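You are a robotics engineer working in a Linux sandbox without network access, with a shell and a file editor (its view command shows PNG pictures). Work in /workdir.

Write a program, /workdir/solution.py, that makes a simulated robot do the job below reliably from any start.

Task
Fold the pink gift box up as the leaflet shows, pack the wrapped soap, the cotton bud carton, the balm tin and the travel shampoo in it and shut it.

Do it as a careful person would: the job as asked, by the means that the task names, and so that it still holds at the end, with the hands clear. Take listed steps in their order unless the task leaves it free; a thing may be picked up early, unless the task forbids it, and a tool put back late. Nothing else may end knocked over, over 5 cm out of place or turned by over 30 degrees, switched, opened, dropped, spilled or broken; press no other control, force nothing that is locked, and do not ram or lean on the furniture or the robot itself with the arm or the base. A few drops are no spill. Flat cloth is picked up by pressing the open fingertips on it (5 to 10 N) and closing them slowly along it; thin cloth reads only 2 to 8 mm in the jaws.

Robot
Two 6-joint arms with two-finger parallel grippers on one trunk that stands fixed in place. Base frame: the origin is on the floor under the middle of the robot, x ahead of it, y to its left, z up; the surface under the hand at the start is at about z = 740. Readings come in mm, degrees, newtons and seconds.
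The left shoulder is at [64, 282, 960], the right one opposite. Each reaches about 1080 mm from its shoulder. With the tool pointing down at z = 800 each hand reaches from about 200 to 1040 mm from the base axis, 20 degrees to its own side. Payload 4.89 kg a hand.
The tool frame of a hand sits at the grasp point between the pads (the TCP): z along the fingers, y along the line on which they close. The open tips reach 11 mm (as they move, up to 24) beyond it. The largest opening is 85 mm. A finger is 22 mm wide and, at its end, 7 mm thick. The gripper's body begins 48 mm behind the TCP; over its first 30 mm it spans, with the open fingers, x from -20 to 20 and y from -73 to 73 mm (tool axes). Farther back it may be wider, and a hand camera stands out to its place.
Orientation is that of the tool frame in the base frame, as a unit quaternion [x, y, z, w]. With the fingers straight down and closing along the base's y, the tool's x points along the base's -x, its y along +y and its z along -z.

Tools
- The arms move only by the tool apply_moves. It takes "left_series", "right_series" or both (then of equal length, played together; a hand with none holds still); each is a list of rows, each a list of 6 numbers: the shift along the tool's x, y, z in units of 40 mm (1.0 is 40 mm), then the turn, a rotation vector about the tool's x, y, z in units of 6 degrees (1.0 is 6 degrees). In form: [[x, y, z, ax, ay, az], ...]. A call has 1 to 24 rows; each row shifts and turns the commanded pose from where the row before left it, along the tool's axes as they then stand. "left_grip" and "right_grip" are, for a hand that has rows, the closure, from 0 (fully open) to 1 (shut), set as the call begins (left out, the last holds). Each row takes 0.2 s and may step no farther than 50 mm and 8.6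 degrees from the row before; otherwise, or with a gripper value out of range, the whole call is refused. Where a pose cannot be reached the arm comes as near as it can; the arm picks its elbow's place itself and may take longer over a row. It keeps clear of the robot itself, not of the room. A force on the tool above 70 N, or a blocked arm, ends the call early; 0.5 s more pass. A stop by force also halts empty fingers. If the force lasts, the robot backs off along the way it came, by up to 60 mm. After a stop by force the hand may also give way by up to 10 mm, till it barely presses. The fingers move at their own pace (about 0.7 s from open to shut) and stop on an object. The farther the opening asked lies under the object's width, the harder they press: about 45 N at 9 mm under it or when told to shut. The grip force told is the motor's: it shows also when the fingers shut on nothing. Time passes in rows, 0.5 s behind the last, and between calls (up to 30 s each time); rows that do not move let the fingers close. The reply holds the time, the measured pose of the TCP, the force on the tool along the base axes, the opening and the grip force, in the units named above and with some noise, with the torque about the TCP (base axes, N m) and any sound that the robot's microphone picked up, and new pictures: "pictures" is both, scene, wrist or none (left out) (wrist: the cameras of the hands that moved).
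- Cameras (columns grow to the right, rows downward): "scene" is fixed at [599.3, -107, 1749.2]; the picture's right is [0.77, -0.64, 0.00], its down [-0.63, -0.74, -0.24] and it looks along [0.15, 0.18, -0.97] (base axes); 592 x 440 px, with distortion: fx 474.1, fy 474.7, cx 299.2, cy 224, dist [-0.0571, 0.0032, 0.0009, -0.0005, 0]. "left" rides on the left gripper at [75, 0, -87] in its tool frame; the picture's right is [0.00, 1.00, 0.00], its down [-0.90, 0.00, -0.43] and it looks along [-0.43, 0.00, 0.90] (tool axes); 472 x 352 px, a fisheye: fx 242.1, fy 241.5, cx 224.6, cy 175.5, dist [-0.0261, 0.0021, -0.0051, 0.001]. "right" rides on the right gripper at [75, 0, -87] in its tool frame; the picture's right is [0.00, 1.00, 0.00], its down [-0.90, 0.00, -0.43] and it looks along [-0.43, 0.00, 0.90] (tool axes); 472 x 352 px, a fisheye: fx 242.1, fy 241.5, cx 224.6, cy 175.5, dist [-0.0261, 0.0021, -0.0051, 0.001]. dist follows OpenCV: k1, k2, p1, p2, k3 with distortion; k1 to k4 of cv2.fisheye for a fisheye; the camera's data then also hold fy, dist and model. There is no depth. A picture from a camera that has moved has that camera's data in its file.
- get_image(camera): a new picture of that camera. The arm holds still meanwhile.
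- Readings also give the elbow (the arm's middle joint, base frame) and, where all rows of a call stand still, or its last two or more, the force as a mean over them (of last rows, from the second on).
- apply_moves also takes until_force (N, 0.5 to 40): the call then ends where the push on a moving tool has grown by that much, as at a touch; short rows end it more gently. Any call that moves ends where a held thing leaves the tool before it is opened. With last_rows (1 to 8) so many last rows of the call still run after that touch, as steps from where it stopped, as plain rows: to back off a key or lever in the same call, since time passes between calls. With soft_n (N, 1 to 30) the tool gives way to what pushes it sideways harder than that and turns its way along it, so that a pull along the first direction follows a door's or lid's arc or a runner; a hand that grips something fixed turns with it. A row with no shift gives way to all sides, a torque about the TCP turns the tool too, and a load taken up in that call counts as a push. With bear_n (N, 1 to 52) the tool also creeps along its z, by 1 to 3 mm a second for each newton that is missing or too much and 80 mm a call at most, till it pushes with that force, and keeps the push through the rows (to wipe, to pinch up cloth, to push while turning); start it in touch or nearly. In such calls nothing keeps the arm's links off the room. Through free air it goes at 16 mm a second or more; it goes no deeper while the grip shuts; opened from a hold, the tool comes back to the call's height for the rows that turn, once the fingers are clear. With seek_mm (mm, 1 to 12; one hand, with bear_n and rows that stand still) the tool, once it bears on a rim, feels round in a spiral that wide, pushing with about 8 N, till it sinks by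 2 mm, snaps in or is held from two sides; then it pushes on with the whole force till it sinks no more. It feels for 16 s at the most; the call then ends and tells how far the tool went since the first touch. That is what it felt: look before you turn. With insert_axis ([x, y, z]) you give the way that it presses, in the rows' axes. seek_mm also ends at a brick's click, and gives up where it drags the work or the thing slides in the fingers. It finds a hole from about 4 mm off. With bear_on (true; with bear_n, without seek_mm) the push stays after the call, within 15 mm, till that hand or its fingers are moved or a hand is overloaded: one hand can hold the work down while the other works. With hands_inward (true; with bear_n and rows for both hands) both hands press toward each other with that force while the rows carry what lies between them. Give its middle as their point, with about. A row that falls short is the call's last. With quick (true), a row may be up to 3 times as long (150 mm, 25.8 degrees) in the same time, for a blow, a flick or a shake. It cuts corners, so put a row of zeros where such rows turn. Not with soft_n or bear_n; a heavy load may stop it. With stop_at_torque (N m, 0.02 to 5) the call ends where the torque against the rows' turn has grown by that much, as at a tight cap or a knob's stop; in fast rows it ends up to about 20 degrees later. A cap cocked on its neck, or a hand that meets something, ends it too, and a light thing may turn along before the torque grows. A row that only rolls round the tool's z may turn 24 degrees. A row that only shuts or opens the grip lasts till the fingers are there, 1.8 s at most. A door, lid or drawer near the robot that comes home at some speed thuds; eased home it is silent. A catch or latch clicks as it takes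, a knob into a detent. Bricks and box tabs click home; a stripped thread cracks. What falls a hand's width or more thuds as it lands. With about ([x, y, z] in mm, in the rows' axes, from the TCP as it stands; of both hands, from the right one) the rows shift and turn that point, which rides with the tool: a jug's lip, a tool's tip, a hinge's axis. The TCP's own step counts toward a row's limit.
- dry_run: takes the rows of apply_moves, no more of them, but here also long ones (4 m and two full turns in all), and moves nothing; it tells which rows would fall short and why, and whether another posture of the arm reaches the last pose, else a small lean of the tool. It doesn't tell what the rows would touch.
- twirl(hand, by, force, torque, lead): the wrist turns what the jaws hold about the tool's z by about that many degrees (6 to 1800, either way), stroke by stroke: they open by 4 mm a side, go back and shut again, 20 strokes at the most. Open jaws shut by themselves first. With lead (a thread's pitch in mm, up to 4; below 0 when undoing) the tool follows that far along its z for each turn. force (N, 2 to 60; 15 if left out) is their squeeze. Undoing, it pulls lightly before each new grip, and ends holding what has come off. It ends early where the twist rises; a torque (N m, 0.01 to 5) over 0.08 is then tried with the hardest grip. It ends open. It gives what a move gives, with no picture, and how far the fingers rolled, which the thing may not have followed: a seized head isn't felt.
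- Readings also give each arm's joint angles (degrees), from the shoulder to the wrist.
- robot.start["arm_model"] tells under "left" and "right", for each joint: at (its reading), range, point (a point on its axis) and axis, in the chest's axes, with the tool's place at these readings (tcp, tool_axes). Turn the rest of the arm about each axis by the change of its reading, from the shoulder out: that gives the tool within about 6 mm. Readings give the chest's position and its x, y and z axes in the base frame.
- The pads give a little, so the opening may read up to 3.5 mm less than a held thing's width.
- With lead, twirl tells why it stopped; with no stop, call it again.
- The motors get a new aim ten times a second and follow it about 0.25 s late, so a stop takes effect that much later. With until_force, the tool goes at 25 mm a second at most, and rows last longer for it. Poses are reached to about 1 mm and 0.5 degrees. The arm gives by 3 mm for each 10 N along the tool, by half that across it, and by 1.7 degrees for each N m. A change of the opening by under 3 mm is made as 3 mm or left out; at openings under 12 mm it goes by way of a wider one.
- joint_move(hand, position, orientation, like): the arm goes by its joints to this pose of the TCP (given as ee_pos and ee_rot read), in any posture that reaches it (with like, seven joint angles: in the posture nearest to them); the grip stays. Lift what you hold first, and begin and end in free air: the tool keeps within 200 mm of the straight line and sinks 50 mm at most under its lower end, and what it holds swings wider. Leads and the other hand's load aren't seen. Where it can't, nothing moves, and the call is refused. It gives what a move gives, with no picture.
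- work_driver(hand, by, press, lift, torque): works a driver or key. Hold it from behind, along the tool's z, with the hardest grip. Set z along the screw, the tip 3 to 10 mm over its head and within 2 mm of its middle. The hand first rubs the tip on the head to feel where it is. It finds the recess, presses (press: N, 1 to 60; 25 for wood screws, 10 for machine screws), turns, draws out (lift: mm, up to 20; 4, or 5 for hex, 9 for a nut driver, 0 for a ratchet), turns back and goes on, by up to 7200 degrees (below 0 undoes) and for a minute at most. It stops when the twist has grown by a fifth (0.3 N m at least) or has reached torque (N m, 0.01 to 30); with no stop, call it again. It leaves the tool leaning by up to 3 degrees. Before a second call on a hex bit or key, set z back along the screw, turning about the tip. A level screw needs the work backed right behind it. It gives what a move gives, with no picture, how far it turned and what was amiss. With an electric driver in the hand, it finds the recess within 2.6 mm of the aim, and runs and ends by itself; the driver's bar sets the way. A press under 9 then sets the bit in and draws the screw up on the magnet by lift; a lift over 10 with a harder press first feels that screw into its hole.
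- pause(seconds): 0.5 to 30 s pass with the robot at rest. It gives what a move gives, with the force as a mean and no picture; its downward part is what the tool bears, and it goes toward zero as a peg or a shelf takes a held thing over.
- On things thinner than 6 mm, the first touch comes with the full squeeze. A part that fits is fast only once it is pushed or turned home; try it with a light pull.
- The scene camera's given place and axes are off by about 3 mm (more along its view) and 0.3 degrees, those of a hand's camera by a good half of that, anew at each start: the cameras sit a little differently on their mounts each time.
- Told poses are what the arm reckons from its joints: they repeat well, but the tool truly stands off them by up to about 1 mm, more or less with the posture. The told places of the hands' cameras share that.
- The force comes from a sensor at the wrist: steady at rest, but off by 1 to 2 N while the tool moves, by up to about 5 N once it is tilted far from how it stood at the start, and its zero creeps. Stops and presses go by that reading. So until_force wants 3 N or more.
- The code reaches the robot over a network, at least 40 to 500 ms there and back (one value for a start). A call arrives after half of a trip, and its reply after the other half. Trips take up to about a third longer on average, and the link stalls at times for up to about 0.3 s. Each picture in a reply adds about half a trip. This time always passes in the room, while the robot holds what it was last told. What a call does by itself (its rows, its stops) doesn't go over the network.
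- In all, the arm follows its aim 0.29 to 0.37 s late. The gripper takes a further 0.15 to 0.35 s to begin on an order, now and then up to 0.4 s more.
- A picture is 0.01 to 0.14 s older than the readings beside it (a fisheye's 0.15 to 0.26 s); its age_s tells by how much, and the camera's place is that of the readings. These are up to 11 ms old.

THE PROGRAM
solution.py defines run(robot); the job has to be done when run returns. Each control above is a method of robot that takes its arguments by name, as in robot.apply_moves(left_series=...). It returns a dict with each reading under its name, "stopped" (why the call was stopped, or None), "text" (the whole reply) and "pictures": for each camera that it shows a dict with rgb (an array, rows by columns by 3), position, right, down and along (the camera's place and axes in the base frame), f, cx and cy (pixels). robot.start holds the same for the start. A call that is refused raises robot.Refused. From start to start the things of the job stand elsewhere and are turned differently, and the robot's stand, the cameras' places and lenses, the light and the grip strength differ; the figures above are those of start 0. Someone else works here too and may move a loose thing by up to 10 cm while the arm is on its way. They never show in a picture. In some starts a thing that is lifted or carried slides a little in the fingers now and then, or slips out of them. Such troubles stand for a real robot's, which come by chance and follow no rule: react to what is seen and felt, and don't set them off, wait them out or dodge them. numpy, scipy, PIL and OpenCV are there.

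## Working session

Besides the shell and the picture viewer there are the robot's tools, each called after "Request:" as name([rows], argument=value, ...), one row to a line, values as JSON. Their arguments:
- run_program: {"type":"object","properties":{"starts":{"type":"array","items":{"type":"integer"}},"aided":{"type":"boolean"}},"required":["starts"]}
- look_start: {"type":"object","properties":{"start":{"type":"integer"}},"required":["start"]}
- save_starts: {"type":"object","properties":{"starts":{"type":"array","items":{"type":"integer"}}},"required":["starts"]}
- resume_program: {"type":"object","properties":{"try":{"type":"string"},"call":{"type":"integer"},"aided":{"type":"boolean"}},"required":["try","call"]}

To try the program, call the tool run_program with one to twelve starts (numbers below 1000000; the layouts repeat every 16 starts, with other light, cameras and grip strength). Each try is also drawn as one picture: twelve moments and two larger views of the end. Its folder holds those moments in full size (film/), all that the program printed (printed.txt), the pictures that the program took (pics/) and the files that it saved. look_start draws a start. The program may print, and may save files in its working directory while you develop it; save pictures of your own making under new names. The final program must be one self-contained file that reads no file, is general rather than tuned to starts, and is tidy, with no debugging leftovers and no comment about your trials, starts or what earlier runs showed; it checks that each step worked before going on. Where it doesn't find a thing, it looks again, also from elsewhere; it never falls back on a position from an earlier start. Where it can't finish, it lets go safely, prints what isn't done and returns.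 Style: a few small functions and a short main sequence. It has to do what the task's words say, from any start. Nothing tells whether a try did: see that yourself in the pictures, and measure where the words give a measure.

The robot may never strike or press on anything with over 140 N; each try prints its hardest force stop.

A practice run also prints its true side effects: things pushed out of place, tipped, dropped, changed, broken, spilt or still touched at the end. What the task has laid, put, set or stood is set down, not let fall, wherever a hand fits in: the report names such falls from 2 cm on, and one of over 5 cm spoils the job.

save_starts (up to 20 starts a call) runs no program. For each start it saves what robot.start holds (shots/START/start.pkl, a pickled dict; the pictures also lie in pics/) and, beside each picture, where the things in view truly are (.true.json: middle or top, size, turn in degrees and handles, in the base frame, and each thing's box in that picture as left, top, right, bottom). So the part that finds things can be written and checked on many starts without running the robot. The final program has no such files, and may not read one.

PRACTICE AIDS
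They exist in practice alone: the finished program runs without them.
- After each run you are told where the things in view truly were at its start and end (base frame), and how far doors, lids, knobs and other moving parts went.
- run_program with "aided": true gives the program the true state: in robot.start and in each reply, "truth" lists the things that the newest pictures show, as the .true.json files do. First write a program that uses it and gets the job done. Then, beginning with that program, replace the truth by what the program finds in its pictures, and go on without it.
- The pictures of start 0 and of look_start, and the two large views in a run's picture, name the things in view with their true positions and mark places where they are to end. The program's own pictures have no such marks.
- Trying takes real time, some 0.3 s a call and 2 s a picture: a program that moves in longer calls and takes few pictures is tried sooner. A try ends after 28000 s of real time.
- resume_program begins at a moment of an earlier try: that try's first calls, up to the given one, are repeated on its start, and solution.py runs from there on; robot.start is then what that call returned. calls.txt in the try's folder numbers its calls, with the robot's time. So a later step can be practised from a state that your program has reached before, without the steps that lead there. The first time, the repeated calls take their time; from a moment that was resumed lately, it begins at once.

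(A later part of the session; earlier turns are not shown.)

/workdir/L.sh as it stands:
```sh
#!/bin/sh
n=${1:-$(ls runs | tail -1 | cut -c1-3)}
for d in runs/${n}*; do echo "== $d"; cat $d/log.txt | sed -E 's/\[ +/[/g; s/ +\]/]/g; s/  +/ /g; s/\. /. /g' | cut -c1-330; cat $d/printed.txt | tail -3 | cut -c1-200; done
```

Request:
run_program(starts=[1,13], aided=true)

```text
start 1: the program ran to its end; ended at 359 s after 193 calls; force stops 0; side effects: none; picture: runs/021_start1/film.png
truly, at the start (base frame, mm): pink gift box middle [762.0, 54.0, 741.0], turned 109.0 degrees; wrapped soap middle [646.0, 351.0, 749.0], turned -95.0 degrees; pink gift box inside top [760.0, 53.0, 743.0], turned 109.0 degrees; cotton bud carton middle [816.0, 398.0, 749.0], turned -90.0 degrees; balm tin middle [781.0, -297.0, 749.0], turned 160.0 degrees; travel shampoo middle [872.0, -137.0, 749.0], turned -43.0 degrees; pink gift box left lid wing middle [620.0, -93.0, 741.0], turned to 0.0 degrees (shut 90.0, open 0.0); pink gift box lid flap middle [515.0, -29.0, 741.0], turned to 0.0 degrees (shut 90.0, open 0.0); pink gift box lid middle [593.0, -3.0, 741.0], turned to 0.0 degrees (shut 90.0, open 0.0); pink gift box left back ear middle [709.0, -74.0, 741.0], turned to 0.0 degrees (shut 90.0, open 0.0); pink gift box right side middle [728.0, 153.0, 741.0], turned to 0.0 degrees (shut 90.0, open 0.0); pink gift box right back ear middle [642.0, 123.0, 741.0], turned to 0.0 degrees (shut 90.0, open 0.0); pink gift box back wall middle [675.0, 25.0, 741.0], turned to -0.0 degrees (shut 90.0, open 0.0); pink gift box right front ear middle [818.0, 183.0, 741.0], turned to -0.0 degrees (shut 90.0, open 0.0); pink gift box right lid wing middle [560.0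, 85.0, 741.0], turned to 0.0 degrees (shut 90.0, open 0.0); pink gift box left side middle [795.0, -45.0, 741.0], turned to 0.0 degrees (shut 90.0, open 0.0)
truly, at the end (base frame, mm): pink gift box middle [649.0, 0.0, 742.0], turned 91.0 degrees; wrapped soap middle [646.0, 351.0, 749.0], turned -95.0 degrees; pink gift box inside top [648.0, 0.0, 743.0], turned 91.0 degrees; cotton bud carton middle [816.0, 398.0, 749.0], turned -90.0 degrees; balm tin middle [781.0, -297.0, 749.0], turned 160.0 degrees; travel shampoo middle [668.0, -240.0, 749.0], turned -44.0 degrees; pink gift box inner wall middle [735.0, 2.0, 793.0], turned to 40.7 degrees (shut 90.0, open 0.0); pink gift box right front ear middle [715.0, 54.0, 764.0], turned to 87.5 degrees (shut 90.0, open 0.0); pink gift box front wall middle [736.0, 2.0, 756.0], turned to 41.0 degrees (shut 90.0, open 0.0); pink gift box left front ear middle [717.0, -51.0, 764.0], turned to 87.3 degrees (shut 90.0, open 0.0); pink gift box left back ear middle [587.0, -57.0, 764.0], turned to 94.2 degrees (shut 90.0, open 0.0); pink gift box right side middle [648.0, 81.0, 764.0], turned to 91.0 degrees (shut 90.0, open 0.0); pink gift box right back ear middle [585.0, 55.0, 764.0], turned to 95.2 degrees (shut 90.0, open 0.0); pink gift box left side middle [651.0, -81.0, 764.0], turned to 90.8 degrees (shut 90.0, open 0.0); pink gift box back wall middle [558.0, -2.0, 742.0], turned to -0.4 degrees (shut 90.0, open 0.0); pink gift box lid middle [471.0, -3.0, 742.0], turned to 0.0 degrees (shut 90.0, open 0.0)
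truly, parts that move: pink gift box left lid wing turns from 90 (shut) to 0 (open) degrees: 0 at the start, 0 to 0 on the way, 0 at the end; pink gift box lid flap turns from 90 (shut) to 0 (open) degrees: 0 at the start, 0 to 0 on the way, 0 at the end; pink gift box lid turns from 90 (shut) to 0 (open) degrees: 0 at the start, -0.2 to 0 on the way, 0 at the end; pink gift box left back ear turns from 90 (shut) to 0 (open) degrees: 0 at the start, -56.8 to 160 on the way, 94.2 at the end; pink gift box right side turns from 90 (shut) to 0 (open) degrees: 0 at the start, 0 to 156 on the way, 91 at the end; pink gift box right back ear turns from 90 (shut) to 0 (open) degrees: 0 at the start, -63.6 to 161.3 on the way, 95.2 at the end; pink gift box back wall turns from 90 (shut) to 0 (open) degrees: -0 at the start, -0.4 to 1.1 on the way, -0.4 at the end; pink gift box right front ear turns from 90 (shut) to 0 (open) degrees: -0 at the start, -63.6 to 151.7 on the way, 87.5 at the end
Looking again: a hand could not reach its place
Not done: a hand could not reach its place

start 13: the program ran to its end; ended at 620 s after 288 calls; force stops 0; side effects: none; picture: runs/021_start13/film.png
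truly, at the start (base frame, mm): pink gift box middle [508.0, 58.0, 741.0], turned -136.0 degrees; wrapped soap middle [448.0, 377.0, 749.0], turned -8.0 degrees; pink gift box inside top [509.0, 57.0, 743.0], turned -136.0 degrees; cotton bud carton middle [654.0, 310.0, 749.0], turned -11.0 degrees; balm tin middle [693.0, -265.0, 749.0], turned -105.0 degrees; travel shampoo middle [641.0, -391.0, 749.0], turned 151.0 degrees; pink gift box right lid wing middle [566.0, -137.0, 741.0], turned to 0.0 degrees (shut 90.0, open 0.0); pink gift box right back ear middle [497.0, -79.0, 741.0], turned to 0.0 degrees (shut 90.0, open 0.0); pink gift box left front ear middle [517.0, 198.0, 741.0], turned to -0.0 degrees (shut 90.0, open 0.0); pink gift box lid middle [632.0, -70.0, 741.0], turned to 0.0 degrees (shut 90.0, open 0.0); pink gift box back wall middle [572.0, -8.0, 741.0], turned to -0.0 degrees (shut 90.0, open 0.0); pink gift box lid flap middle [689.0, -129.0, 741.0], turned to 0.0 degrees (shut 90.0, open 0.0); pink gift box right side middle [433.0, -14.0, 741.0], turned to 0.0 degrees (shut 90.0, open 0.0); pink gift box left side middle [583.0, 131.0, 741.0], turned to 0.0 degrees (shut 90.0, open 0.0); pink gift box left lid wing middle [701.0, -7.0, 741.0], turned to 0.0 degrees (shut 90.0, open 0.0); pink gift box inner wall middle [408.0, 161.0, 741.0], turned to 0.0 degrees (shut 90.0, open 0.0)
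truly, at the end (base frame, mm): pink gift box middle [507.0, 93.0, 741.0], turned 90.0 degrees; wrapped soap middle [448.0, 377.0, 749.0], turned -8.0 degrees; pink gift box inside top [505.0, 93.0, 743.0], turned 90.0 degrees; cotton bud carton middle [694.0, 391.0, 749.0], turned -13.0 degrees; balm tin middle [693.0, -265.0, 749.0], turned -105.0 degrees; travel shampoo middle [641.0, -391.0, 749.0], turned 151.0 degrees; pink gift box left side middle [507.0, 12.0, 764.0], turned to 90.2 degrees (shut 90.0, open 0.0); pink gift box right side middle [506.0, 175.0, 764.0], turned to 90.0 degrees (shut 90.0, open 0.0); pink gift box left back ear middle [444.0, 37.0, 764.0], turned to 95.6 degrees (shut 90.0, open 0.0); pink gift box right back ear middle [442.0, 149.0, 764.0], turned to 93.8 degrees (shut 90.0, open 0.0); pink gift box left lid wing middle [327.0, -2.0, 751.0], turned to 0.2 degrees (shut 90.0, open 0.0); pink gift box right lid wing middle [325.0, 186.0, 751.0], turned to 0.1 degrees (shut 90.0, open 0.0); pink gift box wall top middle [573.0, 94.0, 786.0], turned to 94.8 degrees (shut 90.0, open 0.0); pink gift box back wall middle [415.0, 93.0, 743.0], turned to 4.7 degrees (shut 90.0, open 0.0); pink gift box inner wall middle [569.0, 94.0, 764.0], turned to 84.2 degrees (shut 90.0, open 0.0); pink gift box front wall middle [576.0, 94.0, 764.0], turned to 89.4 degrees (shut 90.0, open 0.0)
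truly, parts that move: pink gift box right lid wing turns from 90 (shut) to 0 (open) degrees: 0 at the start, 0 to 0.1 on the way, 0.1 at the end; pink gift box right back ear turns from 90 (shut) to 0 (open) degrees: 0 at the start, -61.1 to 158.7 on the way, 93.8 at the end; pink gift box left front ear turns from 90 (shut) to 0 (open) degrees: -0 at the start, -61.1 to 150.9 on the way, 89.6 at the end; pink gift box lid turns from 90 (shut) to 0 (open) degrees: 0 at the start, -2.5 to 13 on the way, -0 at the end; pink gift box back wall turns from 90 (shut) to 0 (open) degrees: -0 at the start, -0 to 90.5 on the way, 4.7 at the end; pink gift box lid flap turns from 90 (shut) to 0 (open) degrees: 0 at the start, 0 to 0.1 on the way, 0.1 at the end; pink gift box right side turns from 90 (shut) to 0 (open) degrees: 0 at the start, 0 to 155.2 on the way, 90 at the end; pink gift box left side turns from 90 (shut) to 0 (open) degrees: 0 at the start, 0 to 155.3 on the way, 90.2 at the end
Looking again: the cotton bud carton is no longer where it was
Looking again: a hand could not reach its place
Looking again: a hand could not reach its place
Looking again: a hand could not reach its place
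Not done: folding the flap did not work
```

```bash
cd /workdir; ./L.sh
```

```text
== runs/021_start1
mount [-1.4 1. 0.6] [-1.7 -0.3 3.2] station [653. 0.] [-2. -1. 5.] [-1. 0. 0.] [-1. -1. 0.] [-2.1 -0.1 -2.]
[14] t=9 survey off[110.3 55.3 18.6] err[1.3 1.3 -0.4]
[14] > park travel shampoo
 [18] see travel base0 [-0.1 0.4 -2.] (749.0, 1)
 [21] see travel base0 [-0.4 0.1 -2.] (749.0, 1)
[35] t=37 watch off[108.1 54.4 18.8] err[-0.9 0.4 -0.2]
[35] > drag
[48] t=55 watch off[15.2 3.4 4.6] err[-0.8 0.4 0.6]
[48] > drag
[61] t=71 watch off[1.3 0.4 1.] err[-1.7 0.4 -0.]
[61] > fold_side 1
[81] t=113 watch off[2.4 0.1 1.] err[-1.6 1.1 -0.] s+=99/92 be+=0/-34 fe+=0/-34
[81] > fold_side -1
[101] t=156 watch off[3.4 0.8 0.9] err[-1.6 0.8 -0.1] s-=98/91 be-=0/-30 fe-=0/-30
[101] > fold_ears -1
[120] t=205 watch off[4.3 1.2 1.2] err[-1.7 1.2 0.2] be-=94/94 fe-=92/87
[120] > fold_ears 1
[139] t=254 watch off[5.5 1.1 0.9] err[-2.5 1.1 -0.1] be+=98/95 fe+=86/88 s+=99/89
[139] > raise_front
[160] t=301 watch off[6. 0.7 1.] err[-2. 0.7 0.] front=45/49 rim=5/4 inner=8/1
[160] > roll_front
[183] t=338 watch off[6.1 1.7 1.2] err[-1.9 0.7 0.2] front=53/50 rim=50/54 inner=19/41
[183] > roll_front
 [192] force 50 ['fold', '_attempt', 'roll_front', 'go']
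[192] INTERRUPTED a hand could not reach its place ['roll_front:562', 'go:212']
real 755s
Looking again: a hand could not reach its place
Not done: a hand could not reach its place
== runs/021_start13
mount [-1.3 0.5 -1.2] [0.5 -0.9 2.9] station [499. 90.] [-0.6 -0.4 0.9] [-0.2 -1.2 -0.3] [-1. -3. -0.] [-2.2 -1.1 -0.1]
[14] t=12 survey off[6.4 -32. 133.8] err[-2.6 0. -0.2]
[14] > drag
[27] t=39 watch off[14.5 -55.3 62.7] err[-0.5 -0.3 -0.3]
[27] > drag
[40] t=63 watch off[22.9 -52.1 42.2] err[-0.1 -1.1 0.2]
[40] > park cotton bud carton
 [44] see cotton base0 [-0.2 0.1 -0.3] (749.0, 0)
 [47] see cotton base0 [-6.9 0.9 0.] (749.0, 0)
[47] INTERRUPTED the cotton bud carton is no longer where it was ['park:887', 'pick_up:772']
[53] t=82 watch off[23. -52.2 42.2] err[-0. -1.2 0.2]
[53] > drag
[66] t=106 watch off[-18. -8.8 18.2] err[-0. -1.8 0.2]
[66] > drag
[79] t=128 watch off[-8.4 0.8 8.] err[-0.4 -1.2 -0.]
[79] > drag
[92] t=150 watch off[-2. 0.4 3.1] err[-1. -1.6 0.1]
[92] > drag
[105] t=171 watch off[0.3 0.1 1.1] err[-0.7 -0.9 0.1]
[105] > fold_side 1
[125] t=218 watch off[1.8 -0.8 1.1] err[-0.2 -1.8 0.1] s+=98/92 be+=0/-33 fe+=0/-33
[125] > fold_side -1
[145] t=266 watch off[1.1 0.7 0.8] err[-1.9 -1.3 -0.2] s-=99/92 be-=0/-33 fe-=0/-33
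[145] > fold_ears -1
[164] t=321 watch off[2.9 1.4 0.8] err[-1.1 -0.6 -0.2] be-=94/96 fe-=94/88
[164] > fold_ears 1
[183] t=376 watch off[4. 0.8 0.6] err[-1. -1.2 -0.4] be+=100/94 fe+=87/85
[183] > raise_front
[204] t=431 watch off[3.2 0.8 0.4] err[-0.8 -1.2 -0.6] front=43/49 rim=14/4 inner=-0/1 s+=98/89
[204] > roll_front
 [220] note: heard: click, click
[227] t=478 watch off[3.6 2.3 0.3] err[-1.4 -0.7 -0.7] front=87/89 rim=90/95 inner=90/84 fe+=87/90
[227] > raise_back
[243] t=520 watch off[4. 2.9 -0.2] err[-2. -1.1 -0.2] back=37/36
[243] > fold_flap
 [252] note: left hand out of reach, approached as far as the arm can: row 18 (row 18: the arm would meet the robot's body; short by 17.0 mm and 7.0 degrees)
[252] INTERRUPTED a hand could not reach its place ['fold_flap:611', 'go:212']
[258] t=552 watch off[5.4 3. 0.2] err[-0.6 -1. 0.2] back=6/6 flap=8/0
[258] > fold_flap
 [267] note: left hand out of reach, approached as far as the arm can: row 18 (row 18: the arm would meet the robot's body; short by 17.0 mm and 7.0 degrees)
[267] INTERRUPTED a hand could not reach its place ['fold_flap:611', 'go:212']
[273] t=585 watch off[5.4 2. 0.1] err[-1.6 -1. 0.1] back=4/5 flap=9/0
[273] > fold_flap
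 [282] note: left hand out of reach, approached as far as the arm can: row 18 (row 18: the arm would meet the robot's body; short by 16.0 mm and 7.0 degrees)
[282] INTERRUPTED a hand could not reach its place ['fold_flap:611', 'go:212']
[288] t=618 watch off[5.6 2.1 0.1] err[-2.4 -0.9 0.1] back=4/5 flap=8/0
real 1159s
Looking again: a hand could not reach its place
Looking again: a hand could not reach its place
Not done: folding the flap did not work
```

```bash
cd /workdir
sed -n 160,193p runs/021_start1/calls.txt | tr '\n' ';' | sed 's/ s apply_moves//g'; ls runs/021_start1/film runs/021_start1/pics | tail -28 | tr '\n' ' '; grep -n "def roll_front" -A24 src/c_fold.py; grep -n "def run" -B2 -A16 runs/015_start1/solution.py | cut -c1-240; cat runs/015_start1/log.txt | cut -c1-200 | sed -E 's/[RL][bf]e=[0-9.]* ?//g' | head -30
```

```text
160 301.7 s get_image;161 304.3;162 306.3;163 307.7;164 309.4;165 310.8;166 316.3;167 317.4;168 319.8;169 321.6;170 323.7;171 324.8;172 326.4;173 327.5;174 328.8;175 330.0;176 331.8;177 333.5;178 335.2;179 337.1;180 338.2 s pause;181 338.3 s get_image;182 338.4 s get_image;183 338.9 s get_image;184 341.4;185 343.4;186 344.7;187 346.4;188 347.8;189 353.3;190 354.4;191 356.4;192 357.6;193 359.3;120_right.json 120_right.png 121_scene.json 121_scene.png 142_left.json 142_left.png 143_right.json 143_right.png 144_scene.json 144_scene.png 164_left.json 164_left.png 165_right.json 165_right.png 166_scene.json 166_scene.png 188_left.json 188_left.png 189_right.json 189_right.png 190_scene.json 190_scene.png 213_left.json 213_left.png 214_right.json 214_right.png 215_scene.json 215_scene.png 124:def roll_front(arms, box):
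125-    """Rolls the inner wall over the ears, pinches it to the front wall and presses its tabs home."""
126-    def outer(u, z, opening):
127-        return box.tip(FRONT.point(u - opening / 2, z), hand(0), opening)
128-
129-    def inner(*places):
130-        return [outer(u + 34, z, 34) for u, z in places]
131-
132-    hold_for_front(arms, box, hand(0))
133-    arms.go({'left': inner((88, 100), (88, 58))}, opening=34)
134-    arms.go({'left': inner((64, 58), (33, 72), (8, 80), (-6, 78), (-17, 69), (-23, 58), (-24, 49))}, mm=6)
135-    arms.go({'left': inner((-25, 40), (-25, 30), (-24, 14))}, mm=5, until_force=25)
136-    arms.go({'left': [outer(HALF_CARD, 14, 24)] * 2}, opening=22)
137-    lifting = ((14, 22), (15, 20), (16, 18), (17, 15), (18, 12), (20, 10), (20, 10))
138-    arms.go({'left': [outer(HALF_CARD, z, opening) for z, opening in lifting]}, opening=6)
139-    arms.go({'left': [outer(HALF_CARD, 14, 10)] * 2})
140-    arms.go({'left': [outer(HALF_CARD, 14, 10)] * 2}, opening=24)
141-    arms.rise('left', height=80)
142-    rim = box.tip(vec(0, -65, 50), hand(0))
143-    arms.go({'left': [over(rim, 80)] * 3}, opening=0)
144-    arms.hold('left', rim, 30)
145-
146-
147-def hold_tray(arms, box, waiting):
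148-    """The left hand presses the base down while the right one goes to its waiting poses."""
219-def seen(g, cams=('scene',)):
220-    b = truth(g, 'box', cams).get('pink gift box'); return Box(*b['centre'][:2], b['yaw'])
221:def run(robot):
222-    global DEV
223-    g = Rig(robot); B = Box(662, 3.5, 92); ALL = ('scene', 'left', 'right')
224-    DEV = True
225-    h = 'left'; J = hand(0); c = Crease(15, -69.2, -90, 94.6)
226-    def outer(u, z, w=50): return B.tip(c.point(u - w / 2, z), J, reach=reach(w))
227-    for w in (22, 17, 8):
228-        g.go(left=[outer(CARD, 14, max(w, 17))] * 2, grip={h: 1 - w / 85}); g.show(w, h); log(g.last['left_grasp_force']); T(g, h)
229-    g.pic('right')
230-    for z in (17, 20, 24):
231-        g.go(left=[outer(CARD, z, 14)] * 2); g.show(z); T(g, h)
232-    g.pic('right')
233-    g.go(left=[outer(CARD, 14, 10)] * 2); g.show(14); T(g, h)
234-    g.go(left=[outer(CARD, 14, 10)] * 2, grip={h: 1 - 24 / 85})
235-    rise(g, h); rise(g, 'right'); B = seen(g, ALL)
[1] 22 | l e[-0.1  0.4 -1.6] F[-2.3  1.6  2.1] w23.5
3.1
   T[2]  ([663.0, 4.0, 741.0], 92.0, 0) R=90.0 L=90.0 front=90.0 top=97.4 inner=58.6
[3] 17 | l e[-0.7  0.3 -1.6] F[-2.3  0.3  0.7] w21.6
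17.5
   T[4]  ([663.0, 4.0, 741.0], 92.0, 0) R=90.0 L=90.0 front=88.6 top=93.4 inner=66.3
[5] 8 | l e[ 0.3  0.1 -1.6] F[-0.7 -0.1  0.2] w19.5
29.4
   T[6]  ([663.0, 4.0, 741.0], 92.0, 0) R=90.0 L=90.0 front=89.0 top=84.8 inner=78.6
[8] 17 | l e[ 2.5  0.5 -2.7] F[ 4.7  0.4 -4.3] w10.5 | r e[0.4 0.  0.1] F[-2.3 -0.9 31.6]
   T[9]  ([663.0, 4.0, 742.0], 92.0, 0) R=90.0 L=90.0 front=90.1 top=69.3 inner=109.0
[10] 20 | l e[ 2.6  0.5 -3.9] F[ 3.6  1.  -6.2] w9.2 | r e[0.3 0.  0.4] F[-2.9 -1.1 32.4]
   T[11]  ([663.0, 4.0, 743.0], 92.0, 1) R=90.0 L=90.0 back=0.9 front=89.9 top=71.2 inner=108.9
[12] 24 | l e[ 2.1  0.3 -5. ] F[ 2.5  1.6 -9. ] w9.7 | r e[0.2 0.1 0.8] F[-3.4 -1.3 33.5]
   T[13]  ([663.0, 4.0, 744.0], 92.0, 2) R=90.0 L=90.0 back=2.1 front=89.9 top=71.1 inner=109.0
[15] 14 | l e[ 1.1  0.4 -0.1] F[-0.8  1.   3.3] w9.2 | r e[ 0.5 -0.2 -0.3] F[-1.9 -1.5 30.6]
   T[16]  ([663.0, 4.0, 741.0], 92.0, 0) R=90.0 L=90.0 front=90.1 top=73.4 inner=106.9
   T[22] box ([663.0, 4.0, 742.0], 92.0, 0) R=90.0 L=90.0 front=89.6 top=76.2 inner=102.7
```

View /workdir/runs/021_start1/film.png

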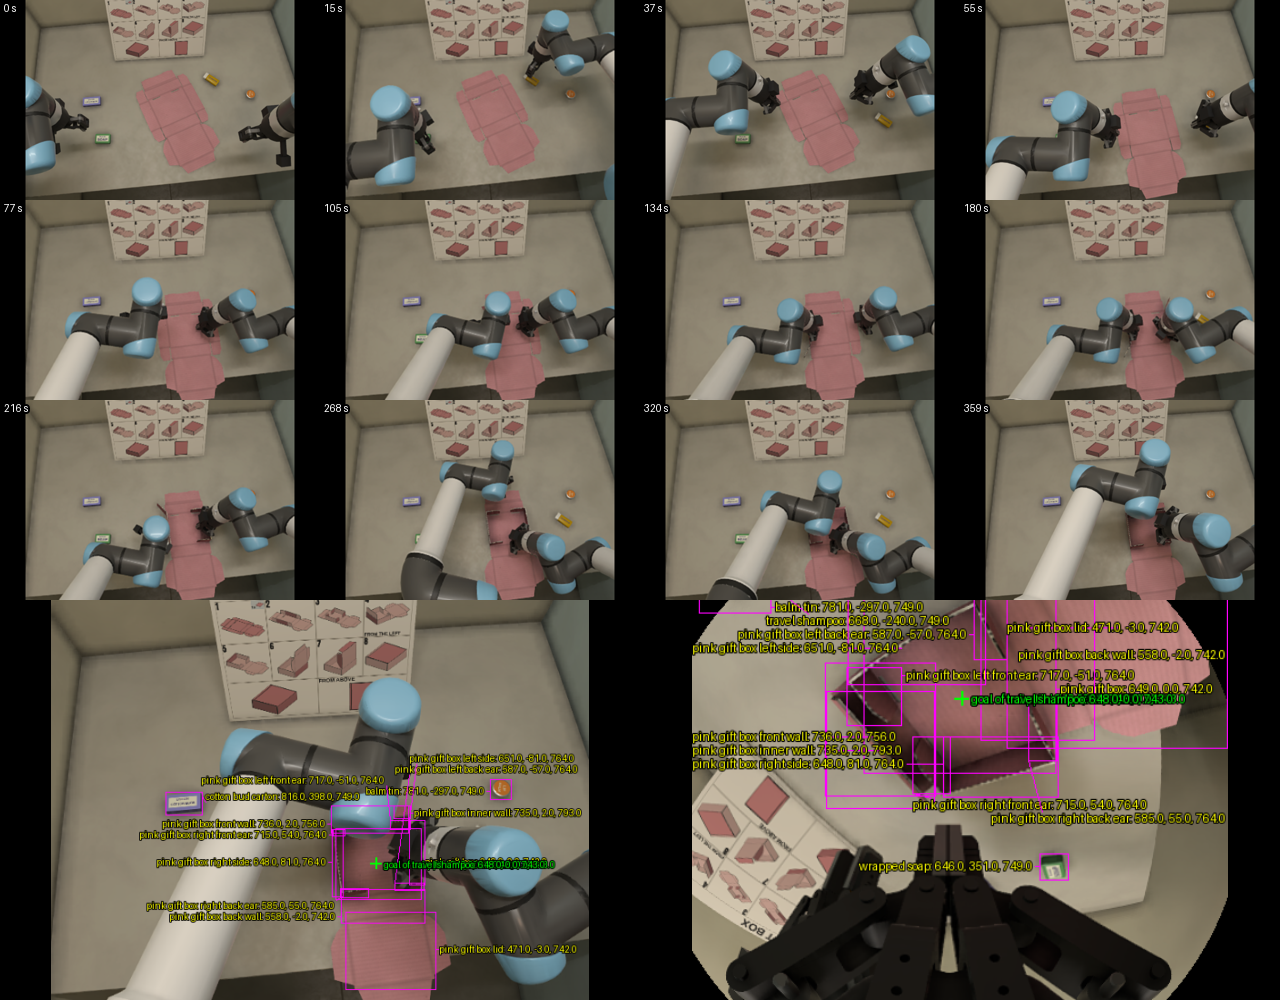

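```bash
cd /workdir && wc -l src/*.py && cat mk.sh L.sh
```

```text
  250 src/a_base.py
  176 src/b_see.py
  265 src/c_fold.py
  281 src/d_job.py
   76 src/dev.py
 1048 total
#!/bin/sh
# mk.sh [experiment file | final]
cd /workdir
if [ "$1" = final ]; then cat src/a_base.py src/b_see.py src/c_fold.py src/d_job.py > solution.py
else cat src/a_base.py src/b_see.py src/c_fold.py src/d_job.py src/dev.py $1 > solution.py; fi
python3 -m py_compile solution.py && wc -l solution.py
#!/bin/sh
n=${1:-$(ls runs | tail -1 | cut -c1-3)}
for d in runs/${n}*; do echo "== $d"; cat $d/log.txt | sed -E 's/\[ +/[/g; s/ +\]/]/g; s/  +/ /g; s/\. /. /g' | cut -c1-330; cat $d/printed.txt | tail -3 | cut -c1-200; done
```

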